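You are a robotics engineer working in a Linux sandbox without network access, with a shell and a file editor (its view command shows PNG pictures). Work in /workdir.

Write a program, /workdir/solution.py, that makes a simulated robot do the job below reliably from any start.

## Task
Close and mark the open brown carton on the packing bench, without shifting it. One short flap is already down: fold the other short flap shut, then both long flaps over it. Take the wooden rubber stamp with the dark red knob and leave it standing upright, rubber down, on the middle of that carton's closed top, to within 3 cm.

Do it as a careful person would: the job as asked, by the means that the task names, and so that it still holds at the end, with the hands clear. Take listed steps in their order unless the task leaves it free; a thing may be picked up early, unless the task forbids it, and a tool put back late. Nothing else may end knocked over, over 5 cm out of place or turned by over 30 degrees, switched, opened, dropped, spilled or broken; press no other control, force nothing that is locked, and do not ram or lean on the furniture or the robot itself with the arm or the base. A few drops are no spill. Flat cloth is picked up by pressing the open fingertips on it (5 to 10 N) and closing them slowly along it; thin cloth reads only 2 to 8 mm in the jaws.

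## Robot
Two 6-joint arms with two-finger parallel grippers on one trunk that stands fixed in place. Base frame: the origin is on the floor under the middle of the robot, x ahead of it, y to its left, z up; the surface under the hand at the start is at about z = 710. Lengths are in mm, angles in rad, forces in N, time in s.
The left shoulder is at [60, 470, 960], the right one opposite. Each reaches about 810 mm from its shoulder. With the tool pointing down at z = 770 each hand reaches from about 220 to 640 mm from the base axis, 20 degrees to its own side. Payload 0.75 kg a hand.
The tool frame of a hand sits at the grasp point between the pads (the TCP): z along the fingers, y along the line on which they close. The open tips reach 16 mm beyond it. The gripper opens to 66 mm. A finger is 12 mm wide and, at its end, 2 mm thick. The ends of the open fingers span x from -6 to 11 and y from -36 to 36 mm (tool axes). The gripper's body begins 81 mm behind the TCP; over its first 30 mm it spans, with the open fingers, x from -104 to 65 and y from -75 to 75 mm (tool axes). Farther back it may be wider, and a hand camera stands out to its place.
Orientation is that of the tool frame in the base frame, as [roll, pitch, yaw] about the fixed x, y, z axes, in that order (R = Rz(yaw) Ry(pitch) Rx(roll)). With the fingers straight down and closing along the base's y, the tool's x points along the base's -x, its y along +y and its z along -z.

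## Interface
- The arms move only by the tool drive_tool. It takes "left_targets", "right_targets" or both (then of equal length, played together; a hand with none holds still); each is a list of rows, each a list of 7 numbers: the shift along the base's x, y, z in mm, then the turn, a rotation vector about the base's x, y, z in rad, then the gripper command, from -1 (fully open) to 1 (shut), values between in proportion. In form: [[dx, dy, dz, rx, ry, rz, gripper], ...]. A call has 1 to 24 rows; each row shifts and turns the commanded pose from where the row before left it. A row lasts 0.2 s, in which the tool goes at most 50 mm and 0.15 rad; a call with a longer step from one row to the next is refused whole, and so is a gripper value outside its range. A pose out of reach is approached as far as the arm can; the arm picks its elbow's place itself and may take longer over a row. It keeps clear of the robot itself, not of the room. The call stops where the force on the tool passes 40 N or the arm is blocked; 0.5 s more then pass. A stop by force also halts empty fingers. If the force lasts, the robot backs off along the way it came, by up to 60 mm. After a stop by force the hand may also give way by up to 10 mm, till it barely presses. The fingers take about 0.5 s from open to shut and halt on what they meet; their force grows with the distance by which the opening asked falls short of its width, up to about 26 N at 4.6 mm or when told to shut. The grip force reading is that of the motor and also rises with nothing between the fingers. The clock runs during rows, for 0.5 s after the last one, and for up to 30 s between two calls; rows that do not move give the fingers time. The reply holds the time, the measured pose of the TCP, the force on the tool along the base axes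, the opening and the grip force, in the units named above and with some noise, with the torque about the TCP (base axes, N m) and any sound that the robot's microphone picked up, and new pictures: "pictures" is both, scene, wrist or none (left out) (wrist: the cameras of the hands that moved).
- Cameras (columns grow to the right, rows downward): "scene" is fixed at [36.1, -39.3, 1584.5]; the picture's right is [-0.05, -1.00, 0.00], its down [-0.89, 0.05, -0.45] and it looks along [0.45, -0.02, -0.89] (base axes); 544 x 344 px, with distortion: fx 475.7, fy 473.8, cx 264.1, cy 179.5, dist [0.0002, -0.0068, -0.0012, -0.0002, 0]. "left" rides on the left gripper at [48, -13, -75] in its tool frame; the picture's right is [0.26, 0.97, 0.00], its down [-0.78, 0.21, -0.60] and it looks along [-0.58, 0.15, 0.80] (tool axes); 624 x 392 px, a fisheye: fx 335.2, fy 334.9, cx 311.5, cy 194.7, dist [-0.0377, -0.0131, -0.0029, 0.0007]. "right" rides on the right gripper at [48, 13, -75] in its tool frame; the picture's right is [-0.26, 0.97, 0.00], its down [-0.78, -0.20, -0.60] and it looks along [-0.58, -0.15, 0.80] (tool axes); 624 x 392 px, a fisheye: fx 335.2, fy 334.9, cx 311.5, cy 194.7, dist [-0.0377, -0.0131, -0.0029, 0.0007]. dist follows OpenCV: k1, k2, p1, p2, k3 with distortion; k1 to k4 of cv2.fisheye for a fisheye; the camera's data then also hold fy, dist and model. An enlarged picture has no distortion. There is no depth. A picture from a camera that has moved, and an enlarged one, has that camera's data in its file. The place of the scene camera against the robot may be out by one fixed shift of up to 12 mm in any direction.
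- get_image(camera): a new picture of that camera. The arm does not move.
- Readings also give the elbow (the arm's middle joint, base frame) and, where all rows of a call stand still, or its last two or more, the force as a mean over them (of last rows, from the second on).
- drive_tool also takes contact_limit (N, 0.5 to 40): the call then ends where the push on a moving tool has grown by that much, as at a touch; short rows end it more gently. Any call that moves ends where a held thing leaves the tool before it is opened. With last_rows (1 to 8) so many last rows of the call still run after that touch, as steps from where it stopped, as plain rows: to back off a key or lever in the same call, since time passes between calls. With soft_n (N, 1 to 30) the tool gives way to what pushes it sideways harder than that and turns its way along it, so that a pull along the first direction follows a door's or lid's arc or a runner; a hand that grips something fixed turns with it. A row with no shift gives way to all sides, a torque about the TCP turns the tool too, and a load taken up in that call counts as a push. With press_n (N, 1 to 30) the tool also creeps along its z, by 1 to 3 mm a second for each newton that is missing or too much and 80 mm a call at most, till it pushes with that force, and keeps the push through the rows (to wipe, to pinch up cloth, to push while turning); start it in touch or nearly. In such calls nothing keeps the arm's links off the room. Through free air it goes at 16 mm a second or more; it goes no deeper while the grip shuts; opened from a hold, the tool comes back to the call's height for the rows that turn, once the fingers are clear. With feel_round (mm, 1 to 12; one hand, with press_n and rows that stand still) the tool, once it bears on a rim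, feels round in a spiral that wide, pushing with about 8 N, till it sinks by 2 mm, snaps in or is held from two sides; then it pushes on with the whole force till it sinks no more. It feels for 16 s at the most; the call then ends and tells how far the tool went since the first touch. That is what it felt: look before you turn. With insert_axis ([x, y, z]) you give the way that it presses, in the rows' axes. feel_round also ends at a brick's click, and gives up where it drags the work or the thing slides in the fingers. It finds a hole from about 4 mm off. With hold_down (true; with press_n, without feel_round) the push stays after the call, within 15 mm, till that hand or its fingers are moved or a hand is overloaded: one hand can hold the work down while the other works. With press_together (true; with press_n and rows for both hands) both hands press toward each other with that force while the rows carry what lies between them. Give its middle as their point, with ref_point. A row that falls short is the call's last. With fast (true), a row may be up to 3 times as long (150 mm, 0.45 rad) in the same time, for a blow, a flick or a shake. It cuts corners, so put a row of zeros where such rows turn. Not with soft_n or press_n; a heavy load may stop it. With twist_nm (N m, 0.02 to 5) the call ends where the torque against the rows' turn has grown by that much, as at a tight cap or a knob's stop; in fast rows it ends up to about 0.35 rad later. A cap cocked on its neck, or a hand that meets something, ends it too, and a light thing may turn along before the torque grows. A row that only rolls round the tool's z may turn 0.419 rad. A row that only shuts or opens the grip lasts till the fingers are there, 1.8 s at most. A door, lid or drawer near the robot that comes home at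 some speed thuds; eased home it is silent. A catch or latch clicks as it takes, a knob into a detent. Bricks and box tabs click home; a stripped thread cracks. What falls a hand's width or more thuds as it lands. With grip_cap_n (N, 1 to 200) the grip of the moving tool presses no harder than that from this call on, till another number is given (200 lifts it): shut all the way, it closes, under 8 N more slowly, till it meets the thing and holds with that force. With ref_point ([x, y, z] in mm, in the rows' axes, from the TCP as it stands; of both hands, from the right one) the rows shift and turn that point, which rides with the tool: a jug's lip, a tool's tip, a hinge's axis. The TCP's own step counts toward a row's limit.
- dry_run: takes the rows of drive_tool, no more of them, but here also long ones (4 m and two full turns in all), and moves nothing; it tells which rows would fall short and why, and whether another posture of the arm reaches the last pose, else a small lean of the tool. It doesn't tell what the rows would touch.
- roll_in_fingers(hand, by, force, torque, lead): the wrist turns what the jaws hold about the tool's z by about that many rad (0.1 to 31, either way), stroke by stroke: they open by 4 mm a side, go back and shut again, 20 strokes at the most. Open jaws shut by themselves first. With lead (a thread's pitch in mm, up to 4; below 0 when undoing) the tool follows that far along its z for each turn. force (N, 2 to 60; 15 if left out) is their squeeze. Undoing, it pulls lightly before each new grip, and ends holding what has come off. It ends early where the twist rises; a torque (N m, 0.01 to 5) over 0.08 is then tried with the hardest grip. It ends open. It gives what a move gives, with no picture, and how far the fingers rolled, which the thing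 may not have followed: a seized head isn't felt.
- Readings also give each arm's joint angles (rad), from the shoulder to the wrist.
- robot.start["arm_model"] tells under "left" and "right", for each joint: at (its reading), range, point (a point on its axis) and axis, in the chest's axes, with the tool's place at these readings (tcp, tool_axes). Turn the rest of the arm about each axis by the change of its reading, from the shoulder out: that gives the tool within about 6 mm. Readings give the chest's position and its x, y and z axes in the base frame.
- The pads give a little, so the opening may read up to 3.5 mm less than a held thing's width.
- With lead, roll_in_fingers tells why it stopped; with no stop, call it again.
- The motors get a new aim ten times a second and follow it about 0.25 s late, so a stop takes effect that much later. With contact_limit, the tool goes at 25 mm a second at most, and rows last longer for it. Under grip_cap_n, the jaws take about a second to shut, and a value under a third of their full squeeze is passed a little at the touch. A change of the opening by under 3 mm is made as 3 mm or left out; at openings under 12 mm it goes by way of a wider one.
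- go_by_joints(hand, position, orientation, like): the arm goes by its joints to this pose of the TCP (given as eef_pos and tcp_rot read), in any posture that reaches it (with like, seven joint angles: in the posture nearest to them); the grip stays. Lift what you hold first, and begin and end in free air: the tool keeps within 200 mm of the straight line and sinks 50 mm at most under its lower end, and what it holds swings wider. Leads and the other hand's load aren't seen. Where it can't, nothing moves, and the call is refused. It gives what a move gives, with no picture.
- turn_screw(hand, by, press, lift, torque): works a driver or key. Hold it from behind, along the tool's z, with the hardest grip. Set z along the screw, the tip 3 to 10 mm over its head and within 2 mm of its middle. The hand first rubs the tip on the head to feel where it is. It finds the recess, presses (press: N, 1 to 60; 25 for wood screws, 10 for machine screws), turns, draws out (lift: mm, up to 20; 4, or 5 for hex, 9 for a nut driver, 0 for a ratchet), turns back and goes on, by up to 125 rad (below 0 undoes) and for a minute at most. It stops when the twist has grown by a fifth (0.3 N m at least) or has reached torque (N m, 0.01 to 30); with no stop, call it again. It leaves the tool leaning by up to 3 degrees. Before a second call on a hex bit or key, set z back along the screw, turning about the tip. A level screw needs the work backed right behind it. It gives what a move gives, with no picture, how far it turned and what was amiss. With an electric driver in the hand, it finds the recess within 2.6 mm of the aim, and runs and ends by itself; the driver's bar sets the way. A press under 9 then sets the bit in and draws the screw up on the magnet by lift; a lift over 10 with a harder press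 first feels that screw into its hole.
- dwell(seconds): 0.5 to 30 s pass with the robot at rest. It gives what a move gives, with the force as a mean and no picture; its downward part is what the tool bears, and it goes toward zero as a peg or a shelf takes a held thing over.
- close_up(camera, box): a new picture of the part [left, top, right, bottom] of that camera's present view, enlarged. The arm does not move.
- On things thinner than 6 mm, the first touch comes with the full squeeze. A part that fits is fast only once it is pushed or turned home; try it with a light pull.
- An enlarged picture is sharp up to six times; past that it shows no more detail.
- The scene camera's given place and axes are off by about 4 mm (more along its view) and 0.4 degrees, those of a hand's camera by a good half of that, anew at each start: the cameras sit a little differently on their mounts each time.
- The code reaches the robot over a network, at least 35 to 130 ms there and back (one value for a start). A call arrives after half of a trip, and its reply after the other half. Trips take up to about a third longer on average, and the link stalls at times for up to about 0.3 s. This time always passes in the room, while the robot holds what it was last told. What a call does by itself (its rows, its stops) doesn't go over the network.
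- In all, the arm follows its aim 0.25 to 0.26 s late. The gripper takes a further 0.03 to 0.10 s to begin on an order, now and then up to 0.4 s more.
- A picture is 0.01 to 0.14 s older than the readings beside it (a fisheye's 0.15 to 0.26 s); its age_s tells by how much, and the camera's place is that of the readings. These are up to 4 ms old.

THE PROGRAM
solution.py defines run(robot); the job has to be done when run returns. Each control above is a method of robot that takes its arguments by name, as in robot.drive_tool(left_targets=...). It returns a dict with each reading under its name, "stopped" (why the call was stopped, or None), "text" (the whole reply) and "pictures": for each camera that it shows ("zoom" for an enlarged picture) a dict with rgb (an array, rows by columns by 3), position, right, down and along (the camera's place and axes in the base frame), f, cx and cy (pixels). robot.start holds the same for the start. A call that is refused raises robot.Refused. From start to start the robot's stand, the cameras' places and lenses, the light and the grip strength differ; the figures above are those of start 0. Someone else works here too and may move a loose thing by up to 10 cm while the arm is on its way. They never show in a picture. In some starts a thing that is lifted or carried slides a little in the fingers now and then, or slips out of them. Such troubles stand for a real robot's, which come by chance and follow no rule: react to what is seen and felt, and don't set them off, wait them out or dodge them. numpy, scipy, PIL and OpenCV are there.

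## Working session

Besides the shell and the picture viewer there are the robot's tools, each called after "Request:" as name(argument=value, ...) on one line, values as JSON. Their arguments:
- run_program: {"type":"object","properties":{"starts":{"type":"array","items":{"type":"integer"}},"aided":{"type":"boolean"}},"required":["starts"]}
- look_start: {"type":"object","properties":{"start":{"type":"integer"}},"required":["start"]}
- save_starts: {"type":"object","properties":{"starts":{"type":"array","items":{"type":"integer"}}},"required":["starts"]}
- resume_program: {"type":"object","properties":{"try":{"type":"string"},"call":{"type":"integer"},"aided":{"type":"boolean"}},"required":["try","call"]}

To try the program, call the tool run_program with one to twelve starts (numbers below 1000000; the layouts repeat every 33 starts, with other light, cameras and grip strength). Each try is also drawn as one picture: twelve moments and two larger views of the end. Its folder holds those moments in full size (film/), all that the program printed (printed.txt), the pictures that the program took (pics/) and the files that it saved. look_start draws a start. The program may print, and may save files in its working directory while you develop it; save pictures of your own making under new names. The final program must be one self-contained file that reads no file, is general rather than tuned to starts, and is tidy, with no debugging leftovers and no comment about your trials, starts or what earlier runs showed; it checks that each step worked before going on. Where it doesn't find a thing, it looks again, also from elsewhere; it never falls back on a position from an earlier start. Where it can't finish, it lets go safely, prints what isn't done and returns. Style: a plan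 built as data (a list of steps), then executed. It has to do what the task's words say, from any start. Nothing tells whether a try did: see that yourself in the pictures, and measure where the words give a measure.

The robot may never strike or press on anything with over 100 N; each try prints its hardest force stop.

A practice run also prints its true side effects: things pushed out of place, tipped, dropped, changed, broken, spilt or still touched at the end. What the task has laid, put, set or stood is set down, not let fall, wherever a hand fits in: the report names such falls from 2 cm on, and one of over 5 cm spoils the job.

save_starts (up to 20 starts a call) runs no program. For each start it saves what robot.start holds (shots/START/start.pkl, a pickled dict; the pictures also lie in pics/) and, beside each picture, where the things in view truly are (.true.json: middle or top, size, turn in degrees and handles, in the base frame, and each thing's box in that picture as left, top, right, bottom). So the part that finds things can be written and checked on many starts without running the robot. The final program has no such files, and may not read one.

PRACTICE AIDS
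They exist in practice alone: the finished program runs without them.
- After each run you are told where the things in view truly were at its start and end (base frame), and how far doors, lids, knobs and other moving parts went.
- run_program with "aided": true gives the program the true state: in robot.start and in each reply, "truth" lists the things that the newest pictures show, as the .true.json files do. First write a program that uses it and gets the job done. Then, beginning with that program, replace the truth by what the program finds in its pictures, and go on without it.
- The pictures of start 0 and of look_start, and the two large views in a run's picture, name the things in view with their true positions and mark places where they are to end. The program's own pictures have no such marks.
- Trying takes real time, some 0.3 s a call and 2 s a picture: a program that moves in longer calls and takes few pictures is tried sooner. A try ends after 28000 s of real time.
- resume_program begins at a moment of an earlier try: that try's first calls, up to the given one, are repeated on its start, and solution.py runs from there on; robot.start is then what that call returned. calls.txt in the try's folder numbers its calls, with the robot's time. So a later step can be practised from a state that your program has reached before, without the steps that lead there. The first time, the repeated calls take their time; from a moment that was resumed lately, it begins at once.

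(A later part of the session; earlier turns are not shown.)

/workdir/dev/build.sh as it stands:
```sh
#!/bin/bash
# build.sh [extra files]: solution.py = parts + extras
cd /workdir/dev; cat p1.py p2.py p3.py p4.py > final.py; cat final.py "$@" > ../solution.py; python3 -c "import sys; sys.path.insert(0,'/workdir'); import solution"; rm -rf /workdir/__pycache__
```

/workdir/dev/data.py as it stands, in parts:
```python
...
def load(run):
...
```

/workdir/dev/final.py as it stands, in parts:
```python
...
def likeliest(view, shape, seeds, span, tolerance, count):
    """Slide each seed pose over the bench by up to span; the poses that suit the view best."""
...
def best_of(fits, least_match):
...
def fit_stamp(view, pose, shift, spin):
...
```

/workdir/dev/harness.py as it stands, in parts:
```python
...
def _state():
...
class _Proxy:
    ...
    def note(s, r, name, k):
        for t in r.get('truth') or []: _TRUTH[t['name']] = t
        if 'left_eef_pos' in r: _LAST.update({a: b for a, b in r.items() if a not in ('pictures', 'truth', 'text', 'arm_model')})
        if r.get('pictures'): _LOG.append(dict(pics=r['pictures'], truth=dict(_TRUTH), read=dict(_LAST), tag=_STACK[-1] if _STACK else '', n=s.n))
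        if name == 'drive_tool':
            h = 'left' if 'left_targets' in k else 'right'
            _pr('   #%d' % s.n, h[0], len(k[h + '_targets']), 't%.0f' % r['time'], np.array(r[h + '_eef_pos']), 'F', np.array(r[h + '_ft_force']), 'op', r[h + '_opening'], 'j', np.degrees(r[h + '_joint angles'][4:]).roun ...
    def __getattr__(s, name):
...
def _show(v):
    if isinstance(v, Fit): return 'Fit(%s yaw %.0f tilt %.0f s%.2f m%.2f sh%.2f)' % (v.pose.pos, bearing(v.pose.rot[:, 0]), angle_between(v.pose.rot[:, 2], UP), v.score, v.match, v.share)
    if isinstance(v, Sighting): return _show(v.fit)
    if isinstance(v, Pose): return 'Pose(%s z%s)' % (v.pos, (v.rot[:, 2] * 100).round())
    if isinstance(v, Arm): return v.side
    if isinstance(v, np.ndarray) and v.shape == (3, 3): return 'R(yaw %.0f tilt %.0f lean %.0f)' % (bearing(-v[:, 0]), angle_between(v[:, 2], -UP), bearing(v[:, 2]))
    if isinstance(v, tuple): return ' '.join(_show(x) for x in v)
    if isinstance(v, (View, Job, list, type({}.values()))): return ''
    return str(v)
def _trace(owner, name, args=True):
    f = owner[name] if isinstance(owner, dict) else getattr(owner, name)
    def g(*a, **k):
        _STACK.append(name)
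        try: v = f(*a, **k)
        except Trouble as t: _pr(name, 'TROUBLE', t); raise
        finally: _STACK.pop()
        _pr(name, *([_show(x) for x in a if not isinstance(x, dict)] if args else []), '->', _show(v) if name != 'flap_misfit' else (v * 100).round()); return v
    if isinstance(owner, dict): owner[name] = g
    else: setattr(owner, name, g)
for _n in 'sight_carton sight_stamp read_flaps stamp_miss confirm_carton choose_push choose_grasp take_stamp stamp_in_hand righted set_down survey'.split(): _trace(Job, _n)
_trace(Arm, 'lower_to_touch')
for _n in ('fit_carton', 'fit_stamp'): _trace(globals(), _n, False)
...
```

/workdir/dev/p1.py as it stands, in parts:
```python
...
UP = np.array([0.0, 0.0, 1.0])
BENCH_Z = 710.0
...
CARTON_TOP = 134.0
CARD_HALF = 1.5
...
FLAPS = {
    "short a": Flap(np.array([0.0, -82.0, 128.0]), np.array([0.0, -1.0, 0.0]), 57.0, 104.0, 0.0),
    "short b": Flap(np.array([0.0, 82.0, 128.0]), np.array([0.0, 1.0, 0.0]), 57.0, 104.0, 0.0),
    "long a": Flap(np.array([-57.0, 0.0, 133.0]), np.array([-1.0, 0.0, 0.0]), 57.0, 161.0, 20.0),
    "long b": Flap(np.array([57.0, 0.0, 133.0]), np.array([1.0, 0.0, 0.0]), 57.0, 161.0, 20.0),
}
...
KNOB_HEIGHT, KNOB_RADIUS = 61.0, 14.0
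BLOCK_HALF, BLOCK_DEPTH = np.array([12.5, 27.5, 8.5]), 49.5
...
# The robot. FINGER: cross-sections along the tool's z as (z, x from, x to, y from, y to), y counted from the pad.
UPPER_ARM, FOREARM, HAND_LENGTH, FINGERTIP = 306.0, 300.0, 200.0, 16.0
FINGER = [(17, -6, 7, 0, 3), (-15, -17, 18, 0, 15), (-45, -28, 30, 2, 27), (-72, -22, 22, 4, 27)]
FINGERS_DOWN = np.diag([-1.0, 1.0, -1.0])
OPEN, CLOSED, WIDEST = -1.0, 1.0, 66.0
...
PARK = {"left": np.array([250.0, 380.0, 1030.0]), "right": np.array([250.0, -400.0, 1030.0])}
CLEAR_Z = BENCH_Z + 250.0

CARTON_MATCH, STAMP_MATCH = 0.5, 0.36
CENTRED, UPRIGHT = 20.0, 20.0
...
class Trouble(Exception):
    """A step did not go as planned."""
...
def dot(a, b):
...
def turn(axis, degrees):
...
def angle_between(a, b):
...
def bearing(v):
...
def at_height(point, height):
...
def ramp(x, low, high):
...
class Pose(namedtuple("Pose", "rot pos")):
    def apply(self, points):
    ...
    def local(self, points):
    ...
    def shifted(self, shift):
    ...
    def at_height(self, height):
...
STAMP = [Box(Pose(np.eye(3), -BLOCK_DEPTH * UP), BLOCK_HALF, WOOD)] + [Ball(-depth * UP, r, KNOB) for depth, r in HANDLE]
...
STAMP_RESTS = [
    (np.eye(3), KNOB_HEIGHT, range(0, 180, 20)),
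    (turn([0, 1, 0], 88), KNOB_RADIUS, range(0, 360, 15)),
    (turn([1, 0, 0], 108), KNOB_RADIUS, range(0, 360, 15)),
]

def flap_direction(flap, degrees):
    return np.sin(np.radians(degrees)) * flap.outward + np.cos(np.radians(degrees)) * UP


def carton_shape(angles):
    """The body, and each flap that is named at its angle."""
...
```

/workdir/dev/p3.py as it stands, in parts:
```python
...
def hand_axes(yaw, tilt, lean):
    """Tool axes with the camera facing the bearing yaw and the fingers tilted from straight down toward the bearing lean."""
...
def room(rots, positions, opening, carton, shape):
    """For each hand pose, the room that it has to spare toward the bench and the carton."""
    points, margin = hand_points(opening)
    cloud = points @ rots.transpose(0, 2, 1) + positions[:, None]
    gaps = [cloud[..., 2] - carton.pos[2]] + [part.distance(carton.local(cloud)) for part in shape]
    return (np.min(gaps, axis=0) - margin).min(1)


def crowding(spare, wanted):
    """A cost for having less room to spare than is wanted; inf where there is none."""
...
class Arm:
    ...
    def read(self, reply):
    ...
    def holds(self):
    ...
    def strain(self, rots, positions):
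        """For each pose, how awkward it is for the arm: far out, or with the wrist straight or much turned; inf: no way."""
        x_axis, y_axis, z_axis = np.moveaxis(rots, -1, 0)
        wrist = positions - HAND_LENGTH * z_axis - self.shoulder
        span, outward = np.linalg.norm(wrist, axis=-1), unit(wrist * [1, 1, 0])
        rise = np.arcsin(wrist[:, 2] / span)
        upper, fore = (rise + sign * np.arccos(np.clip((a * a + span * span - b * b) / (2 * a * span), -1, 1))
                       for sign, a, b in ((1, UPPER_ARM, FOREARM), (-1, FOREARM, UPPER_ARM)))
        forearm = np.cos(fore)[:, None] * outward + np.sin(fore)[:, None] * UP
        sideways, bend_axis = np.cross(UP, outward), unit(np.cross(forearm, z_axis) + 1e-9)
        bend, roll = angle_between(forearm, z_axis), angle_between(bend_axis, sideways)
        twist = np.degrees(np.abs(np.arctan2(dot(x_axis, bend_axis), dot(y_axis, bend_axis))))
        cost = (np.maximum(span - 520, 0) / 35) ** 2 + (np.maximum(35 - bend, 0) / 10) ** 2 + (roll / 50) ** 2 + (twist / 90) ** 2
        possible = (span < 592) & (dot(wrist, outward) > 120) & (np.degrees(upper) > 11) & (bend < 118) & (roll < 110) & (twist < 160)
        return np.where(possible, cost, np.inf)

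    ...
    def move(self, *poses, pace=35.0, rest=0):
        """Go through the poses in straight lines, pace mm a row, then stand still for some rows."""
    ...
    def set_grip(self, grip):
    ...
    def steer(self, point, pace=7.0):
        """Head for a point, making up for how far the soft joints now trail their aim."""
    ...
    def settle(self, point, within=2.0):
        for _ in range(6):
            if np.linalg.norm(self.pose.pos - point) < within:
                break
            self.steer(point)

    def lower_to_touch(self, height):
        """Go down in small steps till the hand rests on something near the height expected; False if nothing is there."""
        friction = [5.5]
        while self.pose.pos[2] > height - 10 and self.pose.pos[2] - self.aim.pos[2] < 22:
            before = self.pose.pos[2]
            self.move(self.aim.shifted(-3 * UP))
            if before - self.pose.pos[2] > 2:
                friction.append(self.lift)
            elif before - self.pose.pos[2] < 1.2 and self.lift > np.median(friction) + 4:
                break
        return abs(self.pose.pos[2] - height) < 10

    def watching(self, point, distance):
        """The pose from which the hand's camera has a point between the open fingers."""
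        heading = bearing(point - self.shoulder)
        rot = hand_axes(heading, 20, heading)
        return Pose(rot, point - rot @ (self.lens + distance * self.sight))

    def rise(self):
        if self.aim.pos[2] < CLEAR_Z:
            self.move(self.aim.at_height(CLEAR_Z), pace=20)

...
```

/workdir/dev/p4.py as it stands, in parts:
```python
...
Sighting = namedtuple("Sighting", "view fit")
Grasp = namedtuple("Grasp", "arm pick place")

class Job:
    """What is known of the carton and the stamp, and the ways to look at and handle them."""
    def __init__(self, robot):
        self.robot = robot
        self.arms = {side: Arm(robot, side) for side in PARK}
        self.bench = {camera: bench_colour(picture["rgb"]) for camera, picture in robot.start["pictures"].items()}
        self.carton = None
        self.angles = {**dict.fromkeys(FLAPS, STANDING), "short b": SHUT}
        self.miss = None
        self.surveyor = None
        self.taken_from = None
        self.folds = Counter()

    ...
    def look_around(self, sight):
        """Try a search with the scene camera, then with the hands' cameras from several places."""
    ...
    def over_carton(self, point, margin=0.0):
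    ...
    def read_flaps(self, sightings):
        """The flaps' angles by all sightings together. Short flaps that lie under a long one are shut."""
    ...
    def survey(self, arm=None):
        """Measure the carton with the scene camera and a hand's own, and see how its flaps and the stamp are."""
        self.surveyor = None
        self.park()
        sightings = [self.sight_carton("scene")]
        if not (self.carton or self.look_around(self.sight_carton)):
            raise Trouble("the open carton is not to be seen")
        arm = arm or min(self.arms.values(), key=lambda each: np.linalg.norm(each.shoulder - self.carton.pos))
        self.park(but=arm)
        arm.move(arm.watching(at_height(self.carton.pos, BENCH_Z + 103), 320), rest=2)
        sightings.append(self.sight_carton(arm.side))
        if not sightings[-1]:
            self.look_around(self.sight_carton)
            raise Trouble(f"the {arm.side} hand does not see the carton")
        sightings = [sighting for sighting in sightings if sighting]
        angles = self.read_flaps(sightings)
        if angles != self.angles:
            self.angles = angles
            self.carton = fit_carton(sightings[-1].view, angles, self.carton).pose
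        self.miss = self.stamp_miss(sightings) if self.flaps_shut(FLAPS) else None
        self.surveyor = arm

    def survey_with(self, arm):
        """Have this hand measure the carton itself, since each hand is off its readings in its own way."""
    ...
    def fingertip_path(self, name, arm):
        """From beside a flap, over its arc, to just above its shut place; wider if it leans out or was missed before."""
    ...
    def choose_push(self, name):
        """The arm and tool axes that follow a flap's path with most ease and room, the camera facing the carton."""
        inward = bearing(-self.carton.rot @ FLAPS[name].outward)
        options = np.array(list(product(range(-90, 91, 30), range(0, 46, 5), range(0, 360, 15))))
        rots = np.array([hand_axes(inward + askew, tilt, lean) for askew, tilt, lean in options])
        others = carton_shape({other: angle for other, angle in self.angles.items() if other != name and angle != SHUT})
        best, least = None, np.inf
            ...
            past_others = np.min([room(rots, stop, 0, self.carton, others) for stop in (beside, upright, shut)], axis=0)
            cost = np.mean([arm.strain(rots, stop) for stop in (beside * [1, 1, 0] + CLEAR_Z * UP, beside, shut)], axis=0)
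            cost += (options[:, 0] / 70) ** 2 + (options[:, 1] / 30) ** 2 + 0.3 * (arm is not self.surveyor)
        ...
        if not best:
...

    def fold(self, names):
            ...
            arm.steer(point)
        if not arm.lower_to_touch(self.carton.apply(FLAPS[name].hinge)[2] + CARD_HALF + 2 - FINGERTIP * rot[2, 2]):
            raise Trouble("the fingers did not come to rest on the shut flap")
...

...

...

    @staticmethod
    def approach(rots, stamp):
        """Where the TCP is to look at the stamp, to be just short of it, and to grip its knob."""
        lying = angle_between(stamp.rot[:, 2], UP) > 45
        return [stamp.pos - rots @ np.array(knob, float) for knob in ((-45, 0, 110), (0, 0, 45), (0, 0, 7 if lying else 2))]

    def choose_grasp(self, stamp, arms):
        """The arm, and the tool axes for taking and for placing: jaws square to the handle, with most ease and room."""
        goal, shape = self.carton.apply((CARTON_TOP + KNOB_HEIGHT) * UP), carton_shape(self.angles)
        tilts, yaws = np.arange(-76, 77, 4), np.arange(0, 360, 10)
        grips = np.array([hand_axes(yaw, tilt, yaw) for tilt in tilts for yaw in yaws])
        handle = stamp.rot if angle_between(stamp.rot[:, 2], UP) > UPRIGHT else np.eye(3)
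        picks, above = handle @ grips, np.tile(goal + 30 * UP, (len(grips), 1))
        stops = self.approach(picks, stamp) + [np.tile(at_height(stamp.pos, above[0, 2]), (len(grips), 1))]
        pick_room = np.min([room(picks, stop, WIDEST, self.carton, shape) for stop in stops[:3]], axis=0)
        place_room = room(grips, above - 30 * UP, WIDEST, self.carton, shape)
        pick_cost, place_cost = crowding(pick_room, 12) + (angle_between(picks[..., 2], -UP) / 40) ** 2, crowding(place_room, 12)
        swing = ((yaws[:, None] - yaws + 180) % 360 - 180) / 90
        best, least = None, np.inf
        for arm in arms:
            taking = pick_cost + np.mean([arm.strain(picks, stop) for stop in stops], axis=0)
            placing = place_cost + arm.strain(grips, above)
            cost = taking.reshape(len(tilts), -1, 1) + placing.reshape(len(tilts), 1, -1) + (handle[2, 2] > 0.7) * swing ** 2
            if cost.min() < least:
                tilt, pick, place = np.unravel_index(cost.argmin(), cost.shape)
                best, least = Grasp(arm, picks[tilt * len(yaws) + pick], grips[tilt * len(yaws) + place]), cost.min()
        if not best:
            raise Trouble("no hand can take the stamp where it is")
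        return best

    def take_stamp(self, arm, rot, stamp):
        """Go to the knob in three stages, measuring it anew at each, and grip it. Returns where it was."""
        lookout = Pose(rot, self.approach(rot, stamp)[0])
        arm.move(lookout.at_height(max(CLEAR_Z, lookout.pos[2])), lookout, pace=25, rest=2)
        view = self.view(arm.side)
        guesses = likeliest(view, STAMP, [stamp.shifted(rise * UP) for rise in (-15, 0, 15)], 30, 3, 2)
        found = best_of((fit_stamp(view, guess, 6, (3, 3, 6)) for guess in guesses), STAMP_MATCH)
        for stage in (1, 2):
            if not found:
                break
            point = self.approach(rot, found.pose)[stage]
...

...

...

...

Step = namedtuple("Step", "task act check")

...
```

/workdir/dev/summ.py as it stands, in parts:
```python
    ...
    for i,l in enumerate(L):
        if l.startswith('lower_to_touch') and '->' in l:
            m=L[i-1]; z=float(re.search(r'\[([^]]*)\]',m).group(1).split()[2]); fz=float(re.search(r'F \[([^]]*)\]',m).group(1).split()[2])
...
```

```bash
cd /workdir/dev && cp p3.py p3_old.py && cp p4.py p4_old.py && python3 - <<'E'
def sub(p,a,b):
    assert p.count(a)==1,(p.count(a),a); return p.replace(a,b)
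p=open('p1.py').read()
p=sub(p,'''def flap_direction(''','''def is_lying(rot):
    return angle_between(rot[:, 2], UP) > 30


def resting_height(rot):
    """How high the stamp's knob is over what the stamp rests on at that turn."""
    return max(KNOB_RADIUS, KNOB_HEIGHT * rot[2, 2] + np.abs(rot[2, :2]) @ BLOCK_HALF[:2])


def flap_direction(''')
open('p1.py','w').write(p)

p=open('p3.py').read()
p=sub(p,"+ positions[:, None]","+ positions[..., None, :]")
p=sub(p,'''        cost = (np.maximum(span - 520, 0) / 35) ** 2 + (np.maximum(35 - bend, 0) / 10) ** 2 + (roll / 50) ** 2 + (twist / 90) ** 2
        possible = (span < 592) & (dot(wrist, outward) > 120) & (np.degrees(upper) > 11) & (bend < 118) & (roll < 110) & (twist < 160)
''','''        cost = (np.maximum(span - 510, 0) / 22) ** 2 + (np.maximum(32 - bend, 0) / 10) ** 2
        cost += (roll / 50) ** 2 + (twist / 90) ** 2
        possible = (span < LONGEST_SPAN) & (dot(wrist, outward) > 120) & (np.degrees(upper) > 11)
        possible &= (bend < 118) & (roll < 110) & (twist < 160)
''')
p=sub(p,'''        for _ in range(6):
            if np.linalg.norm(self.pose.pos - point) < within:
                break
''','''        for _ in range(4):
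            if np.linalg.norm(self.pose.pos - point) < within or self.lift > 12:
                break
''')
a=p.index('    def lower_to_touch'); b=p.index('    def watching')
p=p[:a]+'''    def lower(self, lowest):
        """Go down in small steps, as far as that height; True if the hand came to rest on something before."""
        friction = [5.5]
        while self.pose.pos[2] > lowest:
            before = self.pose.pos[2]
            self.move(self.aim.shifted(-3 * UP))
            sunk, behind = before - self.pose.pos[2], self.pose.pos[2] - self.aim.pos[2]
            if sunk > 2:
                friction.append(self.lift)
            elif sunk < 1.2 and self.lift > np.median(friction) + 4 or behind > 20:
                return True
        return False

    def touches_near(self, height):
        return self.lower(height - 12) and self.pose.pos[2] < height + 12

'''+p[b:]
a=p.index('    def rise')
p=p[:a]+'''    def withdraw(self):
        """Draw the fingers back along themselves, a little upward."""
        back = -self.pose.rot[:, 2]
        self.move(self.pose.shifted(25 * back + 15 * UP), self.pose.shifted(60 * back + 25 * UP), pace=12)

    def rise(self):
        if self.aim.pos[2] < CLEAR_Z:
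            self.move(self.aim.at_height(CLEAR_Z), pace=20)

    def park(self):
        if self.holds():
            raise Trouble(f"the {self.side} hand still holds the stamp")
        if np.linalg.norm(self.aim.pos - PARK[self.side]) > 1:
            self.rise()
            self.grip = OPEN
            self.move(Pose(FINGERS_DOWN, PARK[self.side]))


'''
open('p3.py','w').write(p)

p=open('p1.py').read()
p=sub(p,'''UPPER_ARM, FOREARM, HAND_LENGTH, FINGERTIP = 306.0, 300.0, 200.0, 16.0
''','''# Beyond LONGEST_SPAN from shoulder to wrist the arm is so straight that its friction reads as a collision.
UPPER_ARM, FOREARM, HAND_LENGTH, FINGERTIP, LONGEST_SPAN = 306.0, 300.0, 200.0, 16.0, 575.0
''')
p=sub(p,"CLEAR_Z = BENCH_Z + 250.0\n","CLEAR_Z, CARRY_Z = BENCH_Z + 250.0, BENCH_Z + CARTON_TOP + KNOB_HEIGHT + 32.0\n")
open('p1.py','w').write(p)

p=open('p4.py').read()
p=sub(p,'"arm pick place")','"arm pick place end")')
p=sub(p,'''        self.taken_from = None
''','''        self.top_clear = True
        self.taken_from = None
        self.picks_tried = []
''')
p=sub(p,"        angles = self.read_flaps(sightings)\n","        angles = self.read_flaps(sightings) if self.top_clear else self.angles\n")
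p=sub(p,"cost = np.mean([arm.strain(rots, stop) for stop in (beside * [1, 1, 0] + CLEAR_Z * UP, beside, shut)], axis=0)","cost = np.mean([arm.strain(rots, stop) for stop in (beside * [1, 1, 0] + CLEAR_Z * UP, beside, shut)], axis=0)")
p=sub(p,"        if not arm.lower_to_touch(self.carton.apply(FLAPS[name].hinge)[2] + CARD_HALF + 2 - FINGERTIP * rot[2, 2]):","        if not arm.touches_near(self.carton.apply(FLAPS[name].hinge)[2] + 6 - FINGERTIP * rot[2, 2]):")
a=p.index('    @staticmethod\n    def approach'); b=p.index('Step = namedtuple')
p=p[:a]+'''    @staticmethod
    def approach(rots, stamp):
        """Where the TCP is to look at the stamp, to be just short of it, and to grip its knob."""
        knobs = ((-45, 0, 110), (0, 0, 45), (0, 0, 7 if is_lying(stamp.rot) else 2))
        return [stamp.pos - rots @ np.array(knob, float) for knob in knobs]

    def knob_place(self, rot):
        """Where the knob is when the stamp rests on the middle of the top at that turn."""
        return self.carton.apply(CARTON_TOP * UP) + at_height(25 * rot[:, 2], resting_height(rot))

    def stamp_ends(self, rot):
        """Turns in which the stamp may be set on the top, each with a cost.

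        A fallen stamp that cannot be stood up in one go is laid there first, with its knob toward an arm.
        """
        ends = [(turn(UP, yaw), 0.0) for yaw in range(0, 360, 10)]
        if is_lying(rot):
            for arm, askew in product(self.arms.values(), (-30, 0, 30)):
                yaw = bearing(arm.shoulder - self.carton.pos) + askew - bearing(rot[:, 2])
                ends.append((turn(UP, yaw) @ rot, 15.0))
        return ends

    def choose_grasp(self, stamp):
        """The way to take and place the stamp with most ease and room, the jaws square to its handle."""
        shape, start = carton_shape(self.angles), stamp.rot if is_lying(stamp.rot) else np.eye(3)
        floor = self.carton.pos[2] + CARTON_TOP * self.over_carton(stamp.pos)
        stamp = stamp.at_height(max(stamp.pos[2], floor + KNOB_RADIUS + 2))
        picks = start @ np.array([hand_axes(yaw, tilt, yaw) for tilt in range(-132, 133, 4) for yaw in range(0, 360, 10)])
        stops, lifted = self.approach(picks, stamp), at_height(stamp.pos, CARRY_Z)
        pick_cost = crowding(np.min([room(picks, stop, WIDEST, self.carton, shape) for stop in stops], axis=0), 12)
        pick_cost += (angle_between(picks[..., 2], -UP) / 40) ** 2
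        pick_cost += sum(4 * ramp(angle_between(picks[..., 2], tried), 25, 5) for tried in self.picks_tried)
        best, least = None, np.inf
        for arm in self.arms.values():
            taking = pick_cost + np.max([arm.strain(picks, stop) for stop in stops + [lifted]], axis=0)
            for end, end_cost in self.stamp_ends(start):
                swing, knob = Rotation.from_matrix(end @ start.T), self.knob_place(end)
                cost = taking + end_cost + (swing.magnitude() / 1.6) ** 2
                rots, cost = picks[cost < least], cost[cost < least]
                above = at_height(knob, CARRY_Z)
                places, between = swing.as_matrix() @ rots, (lifted + above) / 2
                midway = Rotation.from_rotvec(swing.as_rotvec() / 2).as_matrix() @ rots
                cost += np.max([arm.strain(midway, between), arm.strain(places, above), arm.strain(places, knob)], axis=0)
                cost += crowding(room(midway, between, WIDEST, self.carton, shape), 20)
                cost += crowding(room(places, knob, WIDEST, self.carton, shape), 12)
                if cost.min(initial=np.inf) < least:
                    best, least = Grasp(arm, rots[cost.argmin()], places[cost.argmin()], end), cost.min()
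        if not best:
            raise Trouble("no hand can take the stamp where it is")
        return best

    def take_stamp(self, arm, rot, stamp):
        """Go to the knob in three stages, measuring it anew at each, and grip it. Returns where it was."""
        lookout = Pose(rot, self.approach(rot, stamp)[0])
        arm.move(lookout.at_height(max(CLEAR_Z, lookout.pos[2])), lookout, pace=25, rest=2)
        view = self.view(arm.side)
        guesses = likeliest(view, STAMP, [stamp.shifted(rise * UP) for rise in (-15, 0, 15)], 30, 3, 2)
        found = best_of((fit_stamp(view, guess, 6, (3, 3, 6)) for guess in guesses), STAMP_MATCH)
        spare = 16 if is_lying(stamp.rot) else 6
        for stage, rise in ((1, 0), (2, spare)):
            if not found:
                break
            point = self.approach(rot, found.pose)[stage] + rise * UP
            arm.steer(point, pace=12)
            arm.settle(point, within=4)
            arm.move(rest=1)
            found = best_of([fit_stamp(self.view(arm.side), found.pose, 4, (2, 2, 3))], STAMP_MATCH)
        if not found:
            raise Trouble("the stamp is not where it was")
        self.picks_tried.append(rot[:, 2])
        point = self.approach(rot, found.pose)[2]
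        arm.settle(at_height(point, arm.pose.pos[2]))
        if arm.lower(point[2] + (-8 if is_lying(stamp.rot) else 1)):
            arm.move(arm.aim.shifted(5 * UP))
        self.taken_from = arm.pose
        arm.set_grip(CLOSED)
        if not arm.holds():
            raise Trouble("the fingers missed the knob")
        return found.pose

    def stamp_in_hand(self, arm, expected):
        """The stamp's pose in the tool frame, as the hand's camera now shows it."""
        if not arm.holds():
            raise Trouble("the stamp has slipped out of the fingers")
        view, guess = self.view(arm.side), Pose(arm.pose.rot @ expected.rot, arm.pose.apply(expected.pos))
        guesses = [Pose(turn(arm.pose.rot[:, 1], swing) @ guess.rot, guess.pos) for swing in (0, -18, 18)]
        found = best_of((fit_stamp(view, each, 4, 6) for each in guesses), STAMP_MATCH)
        return Pose(arm.pose.rot.T @ found.seen.rot, arm.pose.local(found.seen.pos)) if found else expected

    @staticmethod
    def righted(arm, rot, held, knob):
        """Tool axes near rot that hold the stamp as nearly upright at that place as the arm can."""
        axis = rot @ held.rot[:, 2]
        tilt = angle_between(axis, UP)
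        if tilt < 12:
            return rot
        options = np.array(list(product(np.linspace(0, tilt, 7), range(-40, 41, 10))))
        rots = np.array([turn(UP, yaw) @ turn(np.cross(axis, UP), amount) @ rot for amount, yaw in options])
        cost = arm.strain(rots, knob) + ((tilt - options[:, 0]) / 4) ** 2 + (options[:, 1] / 40) ** 2
        if not np.isfinite(cost.min()) or tilt - options[cost.argmin(), 0] > UPRIGHT:
            raise Trouble("the stamp has turned too far in the fingers")
        return rots[cost.argmin()]

    @staticmethod
    def bring_down(arm, pose):
        """Lower what the hand holds toward that pose; True if it comes to rest there."""
        arm.move(Pose(pose.rot, arm.aim.pos))
        arm.settle(at_height(pose.pos, arm.pose.pos[2]), within=3)
        arm.move(arm.aim.at_height(pose.pos[2] + 18), pace=6)
        arm.steer(at_height(pose.pos, arm.pose.pos[2] - 4))
        return arm.touches_near(pose.pos[2])

    def move_stamp(self):
        """Take the stamp by its knob and set it on the middle of the top."""
        found = self.look_around(self.sight_stamp)
        if not found:
            raise Trouble("the stamp is not to be seen")
        self.top_clear = not self.over_carton(found.pose.pos, 20)
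        arm, pick, place, end = self.choose_grasp(found.pose)
        self.survey_with(arm)
        stamp = self.take_stamp(arm, pick, found.pose)
        self.top_clear = False
        held = Pose(arm.pose.rot.T @ stamp.rot, arm.pose.local(stamp.pos))
        knob = self.knob_place(end) if self.miss is None else stamp.pos - self.miss
        arm.move(arm.aim.at_height(CARRY_Z), pace=15)
        arm.move(arm.aim.shifted(np.clip(CARRY_Z - arm.pose.pos[2], 0, 25) * UP))
        arm.move(Pose(place, at_height(knob, arm.aim.pos[2])), pace=15, rest=2)
        held = self.stamp_in_hand(arm, held)
        if not is_lying(end):
            place = self.righted(arm, place, held, at_height(knob, CARRY_Z))
        if not self.bring_down(arm, Pose(place, knob - place @ held.pos)):
            raise Trouble("the stamp does not come to rest on the top")
        arm.set_grip(OPEN)
        arm.withdraw()

    # Ending a step

    def park(self, but=None):
        for arm in self.arms.values():
            if arm is not but:
                arm.park()

    def let_go(self):
        """Put back what a hand still holds, and take both hands out of the way."""
        for arm, _ in product(self.arms.values(), range(3)):
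            try:
                if arm.holds():
                    arm.rise()
                    arm.move(self.taken_from.at_height(CLEAR_Z), pace=15)
                    self.bring_down(arm, self.taken_from)
                    arm.set_grip(OPEN)
                if arm.aim.pos[2] < CLEAR_Z:
                    arm.withdraw()
                arm.park()
            except (Trouble, self.robot.Refused) as trouble:
                print(f"While clearing the hands: {trouble}")


'''+p[b:]
open('p4.py','w').write(p)
h=open('harness.py').read()
h=h.replace("righted set_down survey","righted bring_down survey").replace("_trace(Arm, 'lower_to_touch')","_trace(Arm, 'touches_near')")
h=h.replace('''    if isinstance(owner, dict): owner[name] = g
    else: setattr(owner, name, g)''','''    if isinstance(owner, dict): owner[name] = g
    else: setattr(owner, name, staticmethod(g) if isinstance(owner.__dict__[name], staticmethod) else g)''')
h=h.replace("'j', np.degrees(r[h + '_joint angles'][4:]).round()","'j', np.degrees(r[h + '_joint angles'][3:]).round(), (r['stopped'] or '').split(' (the')[0].replace('stopped in', 'STOP')[:70]").replace(", r['stopped'] or '', _state()",", _state()")
open('harness.py','w').write(h)
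s=open('summ.py').read().replace("lower_to_touch","touches_near"); open('summ.py','w').write(s)
E
./build.sh harness.py
cat > t12.py <<'E'
import pickle,time,numpy as np,final as S,sys
np.set_printoptions(precision=1,suppress=True)
class R: start=pickle.load(open('../shots/0/start.pkl','rb'))
j=S.Job(R)
def sh(v): return 'R(yaw %.0f tilt %.0f lean %.0f)' % (S.bearing(-v[:, 0]), S.angle_between(v[:, 2], -S.UP), S.bearing(v[:, 2]))
def span(a,rot,p): return '%.0f'%np.linalg.norm(p-200*rot[:,2]-a.shoulder)
for y in(0,50,100):
    j.carton=S.Pose(np.eye(3),np.array([420,y,710.])); j.angles={**dict.fromkeys(S.FLAPS,5.),'short b':-90.}
    for n in('short a','long a','long b'):
        t=time.time(); a,r=j.choose_push(n); P=j.fingertip_path(n,a)-16*r[:,2]; print(y,n,a.side,sh(r),span(a,r,S.at_height(P[0],960)),span(a,r,P[-1]),'%.1fs'%(time.time()-t)); j.angles[n]=-90.; j.surveyor=a
    for d in (0,-12,12):
        t=time.time(); p=np.array([364+d,y-248+d,785.]); g=j.choose_grasp(S.Pose(np.eye(3),p)); print(g.arm.side,sh(g.pick),sh(g.place),span(g.arm,g.pick,p),span(g.arm,g.place,np.array([420,y,937])),'%.1fs'%(time.time()-t))
    if len(sys.argv)>1:
      for pos in([380,y-150,724],[300,y-100,724],[400,y-300,724],[420,y,858]):
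        out=[]
        for yaw in range(0,360,45):
            try: g=j.choose_grasp(S.Pose(S.turn(S.UP,yaw)@S.STAMP_RESTS[1][0],np.array(pos,float))); out.append('%s %.0f/%.0f%s'%(g.arm.side[0],S.angle_between(g.pick[:,2],-S.UP),S.angle_between(g.place[:,2],-S.UP),'L'*int(S.is_lying(g.end))))
            except S.Trouble: out.append('none')
        print('  lying',pos,out)
E
python3 t12.py 1
```

```text
0 short a right R(yaw 91 tilt 15 lean 60) 490 514 0.7s
0 long a right R(yaw 29 tilt 15 lean 60) 506 521 0.6s
0 long b right R(yaw 126 tilt 35 lean 75) 559 483 0.5s
right R(yaw 90 tilt 28 lean 90) R(yaw 50 tilt 28 lean 50) 330 521 2.5s
right R(yaw 90 tilt 28 lean 90) R(yaw 50 tilt 28 lean 50) 314 521 2.8s
right R(yaw 90 tilt 28 lean 90) R(yaw 50 tilt 28 lean 50) 346 521 2.2s
  lying [380, -150, 724] ['none', 'none', 'r 36/36L', 'r 44/44L', 'r 37/52', 'r 26/64', 'r 32/56', 'r 40/48']
  lying [300, -100, 724] ['r 36/36L', 'r 26/26L', 'r 40/40L', 'r 40/48', 'r 36/52', 'r 24/64', 'r 40/48', 'l 40/40L']
  lying [400, -300, 724] ['r 36/52', 'r 32/56', 'r 36/52', 'r 36/52', 'r 8/80', 'r 0/88', 'r 0/88', 'r 36/52']
  lying [420, 0, 858] ['r 20/88', 'l 23/76', 'l 44/44', 'l 32/56', 'r 48/40', 'r 32/56', 'r 44/44', 'r 23/76']
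50 short a right R(yaw 92 tilt 20 lean 60) 505 533 0.6s
50 long a left R(yaw -30 tilt 5 lean -60) 504 520 0.5s
50 long b left R(yaw -124 tilt 30 lean -75) 545 465 0.4s
right R(yaw 120 tilt 36 lean 120) R(yaw 60 tilt 36 lean 60) 401 534 2.9s
right R(yaw -30 tilt 48 lean 150) R(yaw -100 tilt 48 lean 80) 462 513 3.2s
right R(yaw 120 tilt 36 lean 120) R(yaw 60 tilt 36 lean 60) 417 534 2.5s
  lying [380, -100, 724] ['none', 'none', 'r 44/44L', 'r 44/44L', 'r 37/52', 'r 26/64', 'r 36/52', 'r 40/48']
  lying [300, -50, 724] ['l 32/32L', 'none', 'none', 'r 33/56', 'r 36/52', 'r 20/68', 'r 40/48', 'l 30/30L']
  lying [400, -250, 724] ['r 32/56', 'r 28/60', 'r 36/52', 'r 36/52', 'r 16/72', 'r 8/80', 'r 8/80', 'r 36/52']
  lying [420, 50, 858] ['l 20/88', 'l 23/76', 'l 24/64', 'l 28/60', 'l 28/60', 'r 36/52', 'r 44/44', 'l 4/92']
100 short a right R(yaw 92 tilt 30 lean 75) 512 544 0.6s
100 long a left R(yaw -30 tilt 0 lean 0) 484 502 0.5s
100 long b left R(yaw -123 tilt 25 lean -75) 534 450 0.4s
right R(yaw 130 tilt 48 lean 130) R(yaw 60 tilt 48 lean 60) 452 537 3.1s
right R(yaw -40 tilt 56 lean 140) R(yaw -100 tilt 56 lean 80) 470 532 3.3s
right R(yaw 130 tilt 48 lean 130) R(yaw 60 tilt 48 lean 60) 469 537 2.8s
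  lying [380, -50, 724] ['none', 'none', 'none', 'none', 'r 37/52', 'r 26/64', 'r 36/52', 'r 37/52']
  lying [300, 0, 724] ['l 32/32L', 'l 16/16L', 'none', 'l 30/60', 'l 32/56', 'r 20/68', 'r 40/48', 'l 30/30L']
  lying [400, -200, 724] ['r 24/64', 'r 16/72', 'r 32/56', 'r 36/52', 'r 16/72', 'r 12/76', 'r 12/76', 'r 36/52']
  lying [420, 100, 858] ['l 0/88', 'l 23/76', 'l 12/76', 'l 24/64', 'l 28/60', 'l 25/72', 'l 23/76', 'l 0/88']
```

Request:
run_program(starts=[100,109,103,106,112,115,113,116], aided=true)

```text
start 100: the program ran to its end; ended at 178 s after 148 calls; force stops 0; side effects: none; picture: runs/010_start100/film.png
truly, at the start (base frame, mm): packing carton right flap middle [420.0, 16.0, 866.0], turned to 5.0 degrees (shut -90.0, open 60.0); packing carton back flap middle [479.0, 100.0, 870.0], turned to 4.0 degrees (shut -90.0, open 60.0); packing carton front flap middle [360.0, 100.0, 870.0], turned to 6.0 degrees (shut -90.0, open 60.0); rubber stamp middle [364.0, -148.0, 761.0], turned -90.0 degrees; packing carton middle [420.0, 100.0, 773.0], turned -90.0 degrees; ink pad middle [400.0, -148.0, 718.0], turned -90.0 degrees; packing carton left flap middle [420.0, 153.0, 837.0], turned to -90.0 degrees (shut -90.0, open 60.0); jar candle middle [420.0, 100.0, 761.0], turned -90.0 degrees
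truly, at the end (base frame, mm): packing carton right flap middle [420.0, 47.0, 837.0], turned to -90.0 degrees (shut -90.0, open 60.0); packing carton back flap middle [449.0, 101.0, 842.0], turned to -90.0 degrees (shut -90.0, open 60.0); packing carton front flap middle [391.0, 101.0, 842.0], turned to -90.0 degrees (shut -90.0, open 60.0); rubber stamp middle [433.0, 96.0, 881.0], turned -150.0 degrees; packing carton middle [420.0, 101.0, 773.0], turned -90.0 degrees; packing carton left flap middle [420.0, 154.0, 837.0], turned to -90.0 degrees (shut -90.0, open 60.0); ink pad middle [400.0, -148.0, 718.0], turned -90.0 degrees; jar candle middle [420.0, 101.0, 761.0], turned -90.0 degrees
truly, parts that move: packing carton right flap turns from -90 (shut) to 60 (open) degrees: 5 at the start, -90 to 5 on the way, -90 at the end; packing carton back flap turns from -90 (shut) to 60 (open) degrees: 4 at the start, -90 to 4.1 on the way, -90 at the end; packing carton front flap turns from -90 (shut) to 60 (open) degrees: 6 at the start, -90 to 6 on the way, -90 at the end; packing carton left flap turns from -90 (shut) to 60 (open) degrees: -90 at the start, -90 to -90 on the way, -90 at the end; sheet end turns from -120 (shut) to 120 (open) degrees: 0 at the start, 0 to 0 on the way, 0 at the end
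The carton is shut, and the stamp stands 16 mm from the middle of its top.

start 109: the program ran to its end; ended at 222 s after 169 calls; force stops 0; side effects: none; picture: runs/010_start109/film.png
truly, at the start (base frame, mm): packing carton right flap middle [420.0, 16.0, 866.0], turned to 5.0 degrees (shut -90.0, open 60.0); packing carton back flap middle [479.0, 100.0, 870.0], turned to 4.0 degrees (shut -90.0, open 60.0); packing carton front flap middle [360.0, 100.0, 870.0], turned to 6.0 degrees (shut -90.0, open 60.0); rubber stamp middle [364.0, -148.0, 761.0], turned -90.0 degrees; packing carton middle [420.0, 100.0, 773.0], turned -90.0 degrees; ink pad middle [400.0, -148.0, 718.0], turned -90.0 degrees; packing carton left flap middle [420.0, 153.0, 837.0], turned to -90.0 degrees (shut -90.0, open 60.0); jar candle middle [420.0, 100.0, 761.0], turned -90.0 degrees
truly, at the end (base frame, mm): packing carton right flap middle [420.0, 47.0, 837.0], turned to -90.0 degrees (shut -90.0, open 60.0); packing carton back flap middle [449.0, 100.0, 842.0], turned to -90.0 degrees (shut -90.0, open 60.0); packing carton front flap middle [391.0, 100.0, 842.0], turned to -90.0 degrees (shut -90.0, open 60.0); rubber stamp middle [426.0, 96.0, 881.0], turned -161.0 degrees; packing carton middle [420.0, 100.0, 773.0], turned -90.0 degrees; packing carton left flap middle [420.0, 154.0, 837.0], turned to -90.0 degrees (shut -90.0, open 60.0); ink pad middle [400.0, -148.0, 718.0], turned -90.0 degrees; jar candle middle [420.0, 100.0, 761.0], turned -90.0 degrees
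truly, parts that move: packing carton right flap turns from -90 (shut) to 60 (open) degrees: 5 at the start, -90 to 5 on the way, -90 at the end; packing carton back flap turns from -90 (shut) to 60 (open) degrees: 4 at the start, -90 to 4.1 on the way, -90 at the end; packing carton front flap turns from -90 (shut) to 60 (open) degrees: 6 at the start, -90 to 6 on the way, -90 at the end; packing carton left flap turns from -90 (shut) to 60 (open) degrees: -90 at the start, -90 to -90 on the way, -90 at the end; sheet end turns from -120 (shut) to 120 (open) degrees: 0 at the start, 0 to 0 on the way, 0 at the end
Setback: the stamp is not where it was
The carton is shut, and the stamp stands 9 mm from the middle of its top.

start 103: the program ran to its end; ended at 252 s after 186 calls; force stops 0; side effects: none; picture: runs/010_start103/film.png
truly, at the start (base frame, mm): packing carton right flap middle [420.0, 15.0, 866.0], turned to 5.0 degrees (shut -90.0, open 60.0); packing carton back flap middle [479.0, 100.0, 870.0], turned to 4.0 degrees (shut -90.0, open 60.0); packing carton front flap middle [360.0, 100.0, 870.0], turned to 6.0 degrees (shut -90.0, open 60.0); rubber stamp middle [364.0, -148.0, 761.0], turned -90.0 degrees; packing carton middle [420.0, 100.0, 773.0], turned -90.0 degrees; packing carton left flap middle [420.0, 153.0, 837.0], turned to -90.0 degrees (shut -90.0, open 60.0); ink pad middle [400.0, -148.0, 718.0], turned -90.0 degrees; jar candle middle [420.0, 100.0, 761.0], turned -90.0 degrees
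truly, at the end (base frame, mm): packing carton right flap middle [420.0, 47.0, 837.0], turned to -90.0 degrees (shut -90.0, open 60.0); packing carton back flap middle [449.0, 100.0, 842.0], turned to -90.0 degrees (shut -90.0, open 60.0); packing carton front flap middle [391.0, 100.0, 842.0], turned to -90.0 degrees (shut -90.0, open 60.0); rubber stamp middle [415.0, 108.0, 881.0], turned -164.0 degrees; packing carton middle [420.0, 100.0, 773.0], turned -90.0 degrees; packing carton left flap middle [420.0, 154.0, 837.0], turned to -90.0 degrees (shut -90.0, open 60.0); ink pad middle [400.0, -148.0, 718.0], turned -90.0 degrees; jar candle middle [420.0, 100.0, 761.0], turned -90.0 degrees
truly, parts that move: packing carton right flap turns from -90 (shut) to 60 (open) degrees: 5 at the start, -90 to 5 on the way, -90 at the end; packing carton back flap turns from -90 (shut) to 60 (open) degrees: 4 at the start, -90 to 4.1 on the way, -90 at the end; packing carton front flap turns from -90 (shut) to 60 (open) degrees: 6 at the start, -90 to 6 on the way, -90 at the end; packing carton left flap turns from -90 (shut) to 60 (open) degrees: -90 at the start, -90 to -90 on the way, -90 at the end; sheet end turns from -120 (shut) to 120 (open) degrees: 0 at the start, 0 to 0 on the way, 0 at the end; sheet end turns from -120 (shut) to 120 (open) degrees: 0 at the start, 0 to 0 on the way, 0 at the end; sheet end turns from -120 (shut) to 120 (open) degrees: 0 at the start, 0 to 0 on the way, 0 at the end; sheet end turns from -120 (shut) to 120 (open) degrees: 0 at the start, 0 to 0 on the way, 0 at the end
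Setback: the stamp is not where it was
Setback: the stamp is not where it was
The carton is shut, and the stamp stands 8 mm from the middle of its top.

start 106: the program ran to its end; ended at 207 s after 158 calls; force stops 0; side effects: none; picture: runs/010_start106/film.png
truly, at the start (base frame, mm): packing carton right flap middle [420.0, 16.0, 866.0], turned to 5.0 degrees (shut -90.0, open 60.0); packing carton back flap middle [479.0, 100.0, 870.0], turned to 4.0 degrees (shut -90.0, open 60.0); packing carton front flap middle [360.0, 100.0, 870.0], turned to 6.0 degrees (shut -90.0, open 60.0); rubber stamp middle [364.0, -148.0, 761.0], turned -90.0 degrees; packing carton middle [420.0, 100.0, 773.0], turned -90.0 degrees; packing carton left flap middle [420.0, 153.0, 837.0], turned to -90.0 degrees (shut -90.0, open 60.0); ink pad middle [400.0, -148.0, 718.0], turned -90.0 degrees; jar candle middle [420.0, 100.0, 761.0], turned -90.0 degrees
truly, at the end (base frame, mm): packing carton right flap middle [420.0, 46.0, 837.0], turned to -90.0 degrees (shut -90.0, open 60.0); packing carton back flap middle [449.0, 100.0, 842.0], turned to -90.0 degrees (shut -90.0, open 60.0); packing carton front flap middle [391.0, 100.0, 842.0], turned to -90.0 degrees (shut -90.0, open 60.0); rubber stamp middle [422.0, 96.0, 881.0], turned -154.0 degrees; packing carton middle [420.0, 100.0, 773.0], turned -90.0 degrees; packing carton left flap middle [420.0, 153.0, 837.0], turned to -90.0 degrees (shut -90.0, open 60.0); ink pad middle [400.0, -148.0, 718.0], turned -90.0 degrees; jar candle middle [420.0, 100.0, 761.0], turned -90.0 degrees
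truly, parts that move: packing carton right flap turns from -90 (shut) to 60 (open) degrees: 5 at the start, -90 to 5 on the way, -90 at the end; packing carton back flap turns from -90 (shut) to 60 (open) degrees: 4 at the start, -90 to 4.1 on the way, -90 at the end; packing carton front flap turns from -90 (shut) to 60 (open) degrees: 6 at the start, -90 to 6 on the way, -90 at the end; packing carton left flap turns from -90 (shut) to 60 (open) degrees: -90 at the start, -90 to -90 on the way, -90 at the end; sheet end turns from -120 (shut) to 120 (open) degrees: 0 at the start, 0 to 0 on the way, 0 at the end
Setback: the stamp is not where it was
The carton is shut, and the stamp stands 5 mm from the middle of its top.

start 112: the program ran to its end; ended at 186 s after 148 calls; force stops 0; side effects: none; picture: runs/010_start112/film.png
truly, at the start (base frame, mm): packing carton right flap middle [420.0, 16.0, 866.0], turned to 5.0 degrees (shut -90.0, open 60.0); packing carton back flap middle [479.0, 100.0, 870.0], turned to 4.0 degrees (shut -90.0, open 60.0); packing carton front flap middle [360.0, 100.0, 870.0], turned to 6.0 degrees (shut -90.0, open 60.0); rubber stamp middle [364.0, -148.0, 761.0], turned -90.0 degrees; packing carton middle [420.0, 100.0, 773.0], turned -90.0 degrees; packing carton left flap middle [420.0, 153.0, 837.0], turned to -90.0 degrees (shut -90.0, open 60.0); ink pad middle [400.0, -148.0, 718.0], turned -90.0 degrees; jar candle middle [420.0, 100.0, 761.0], turned -90.0 degrees
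truly, at the end (base frame, mm): packing carton right flap middle [420.0, 46.0, 837.0], turned to -90.0 degrees (shut -90.0, open 60.0); packing carton back flap middle [449.0, 100.0, 842.0], turned to -90.0 degrees (shut -90.0, open 60.0); packing carton front flap middle [391.0, 100.0, 842.0], turned to -90.0 degrees (shut -90.0, open 60.0); rubber stamp middle [421.0, 108.0, 881.0], turned -153.0 degrees; packing carton middle [420.0, 100.0, 773.0], turned -90.0 degrees; packing carton left flap middle [420.0, 153.0, 837.0], turned to -90.0 degrees (shut -90.0, open 60.0); ink pad middle [400.0, -148.0, 718.0], turned -90.0 degrees; jar candle middle [420.0, 100.0, 761.0], turned -90.0 degrees
truly, parts that move: packing carton right flap turns from -90 (shut) to 60 (open) degrees: 5 at the start, -90 to 5 on the way, -90 at the end; packing carton back flap turns from -90 (shut) to 60 (open) degrees: 4 at the start, -90 to 4.1 on the way, -90 at the end; packing carton front flap turns from -90 (shut) to 60 (open) degrees: 6 at the start, -90 to 6 on the way, -90 at the end; packing carton left flap turns from -90 (shut) to 60 (open) degrees: -90 at the start, -90 to -90 on the way, -90 at the end
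The carton is shut, and the stamp stands 7 mm from the middle of its top.

start 115: the program ran to its end; ended at 189 s after 155 calls; force stops 0; side effects: none; picture: runs/010_start115/film.png
truly, at the start (base frame, mm): packing carton right flap middle [420.0, 15.0, 866.0], turned to 5.0 degrees (shut -90.0, open 60.0); packing carton back flap middle [479.0, 100.0, 870.0], turned to 4.0 degrees (shut -90.0, open 60.0); packing carton front flap middle [360.0, 100.0, 870.0], turned to 6.0 degrees (shut -90.0, open 60.0); rubber stamp middle [364.0, -148.0, 761.0], turned -90.0 degrees; packing carton middle [420.0, 100.0, 773.0], turned -90.0 degrees; packing carton left flap middle [420.0, 153.0, 837.0], turned to -90.0 degrees (shut -90.0, open 60.0); ink pad middle [400.0, -148.0, 718.0], turned -90.0 degrees; jar candle middle [420.0, 100.0, 761.0], turned -90.0 degrees
truly, at the end (base frame, mm): packing carton right flap middle [420.0, 47.0, 837.0], turned to -90.0 degrees (shut -90.0, open 60.0); packing carton back flap middle [449.0, 100.0, 842.0], turned to -90.0 degrees (shut -90.0, open 60.0); packing carton front flap middle [391.0, 100.0, 842.0], turned to -90.0 degrees (shut -90.0, open 60.0); rubber stamp middle [420.0, 109.0, 881.0], turned -174.0 degrees; packing carton middle [420.0, 100.0, 773.0], turned -90.0 degrees; packing carton left flap middle [420.0, 154.0, 837.0], turned to -90.0 degrees (shut -90.0, open 60.0); ink pad middle [400.0, -148.0, 718.0], turned -90.0 degrees; jar candle middle [420.0, 100.0, 761.0], turned -90.0 degrees
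truly, parts that move: packing carton right flap turns from -90 (shut) to 60 (open) degrees: 5 at the start, -90 to 5 on the way, -90 at the end; packing carton back flap turns from -90 (shut) to 60 (open) degrees: 4 at the start, -90 to 4.1 on the way, -90 at the end; packing carton front flap turns from -90 (shut) to 60 (open) degrees: 6 at the start, -90 to 6 on the way, -90 at the end; packing carton left flap turns from -90 (shut) to 60 (open) degrees: -90 at the start, -90 to -90 on the way, -90 at the end; sheet end turns from -120 (shut) to 120 (open) degrees: 0 at the start, 0 to 0 on the way, 0 at the end
The carton is shut, and the stamp stands 10 mm from the middle of its top.

start 113: the program ran to its end; ended at 194 s after 156 calls; force stops 0; side effects: none; picture: runs/010_start113/film.png
truly, at the start (base frame, mm): packing carton right flap middle [420.0, -35.0, 866.0], turned to 5.0 degrees (shut -90.0, open 60.0); packing carton back flap middle [479.0, 50.0, 870.0], turned to 4.0 degrees (shut -90.0, open 60.0); packing carton front flap middle [360.0, 50.0, 870.0], turned to 6.0 degrees (shut -90.0, open 60.0); rubber stamp middle [364.0, -198.0, 761.0], turned -90.0 degrees; packing carton middle [420.0, 50.0, 773.0], turned -90.0 degrees; packing carton left flap middle [420.0, 103.0, 837.0], turned to -90.0 degrees (shut -90.0, open 60.0); ink pad middle [400.0, -198.0, 718.0], turned -90.0 degrees; jar candle middle [420.0, 50.0, 761.0], turned -90.0 degrees
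truly, at the end (base frame, mm): packing carton right flap middle [420.0, -4.0, 837.0], turned to -90.0 degrees (shut -90.0, open 60.0); packing carton back flap middle [449.0, 49.0, 842.0], turned to -90.0 degrees (shut -90.0, open 60.0); packing carton front flap middle [391.0, 50.0, 842.0], turned to -90.0 degrees (shut -90.0, open 60.0); rubber stamp middle [428.0, 50.0, 881.0], turned -161.0 degrees; packing carton middle [420.0, 49.0, 773.0], turned -90.0 degrees; packing carton left flap middle [420.0, 103.0, 837.0], turned to -90.0 degrees (shut -90.0, open 60.0); ink pad middle [400.0, -198.0, 718.0], turned -90.0 degrees
truly, parts that move: packing carton right flap turns from -90 (shut) to 60 (open) degrees: 5 at the start, -90 to 5 on the way, -90 at the end; packing carton back flap turns from -90 (shut) to 60 (open) degrees: 4 at the start, -90 to 4.1 on the way, -90 at the end; packing carton front flap turns from -90 (shut) to 60 (open) degrees: 6 at the start, -90 to 6 on the way, -90 at the end; packing carton left flap turns from -90 (shut) to 60 (open) degrees: -90 at the start, -90 to -90 on the way, -90 at the end
The carton is shut, and the stamp stands 8 mm from the middle of its top.

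start 116: the program ran to its end; ended at 181 s after 152 calls; force stops 0; side effects: none; picture: runs/010_start116/film.png
truly, at the start (base frame, mm): packing carton right flap middle [420.0, -35.0, 866.0], turned to 5.0 degrees (shut -90.0, open 60.0); packing carton back flap middle [479.0, 50.0, 870.0], turned to 4.0 degrees (shut -90.0, open 60.0); packing carton front flap middle [360.0, 50.0, 870.0], turned to 6.0 degrees (shut -90.0, open 60.0); rubber stamp middle [364.0, -198.0, 761.0], turned -90.0 degrees; packing carton middle [420.0, 50.0, 773.0], turned -90.0 degrees; packing carton left flap middle [420.0, 103.0, 837.0], turned to -90.0 degrees (shut -90.0, open 60.0); jar candle middle [420.0, 50.0, 761.0], turned -90.0 degrees; ink pad middle [400.0, -198.0, 718.0], turned -90.0 degrees
truly, at the end (base frame, mm): packing carton right flap middle [421.0, -3.0, 837.0], turned to -90.0 degrees (shut -90.0, open 60.0); packing carton back flap middle [450.0, 50.0, 842.0], turned to -90.0 degrees (shut -90.0, open 60.0); packing carton front flap middle [392.0, 50.0, 842.0], turned to -90.0 degrees (shut -90.0, open 60.0); rubber stamp middle [431.0, 60.0, 881.0], turned -159.0 degrees; packing carton middle [421.0, 50.0, 773.0], turned -90.0 degrees; packing carton left flap middle [421.0, 104.0, 837.0], turned to -90.0 degrees (shut -90.0, open 60.0); ink pad middle [400.0, -198.0, 718.0], turned -90.0 degrees
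truly, parts that move: packing carton right flap turns from -90 (shut) to 60 (open) degrees: 5 at the start, -90 to 5 on the way, -90 at the end; packing carton back flap turns from -90 (shut) to 60 (open) degrees: 4 at the start, -90 to 4.1 on the way, -90 at the end; packing carton front flap turns from -90 (shut) to 60 (open) degrees: 6 at the start, -90 to 6 on the way, -90 at the end; packing carton left flap turns from -90 (shut) to 60 (open) degrees: -90 at the start, -90 to -90 on the way, -90 at the end
The carton is shut, and the stamp stands 15 mm from the middle of its top.
```

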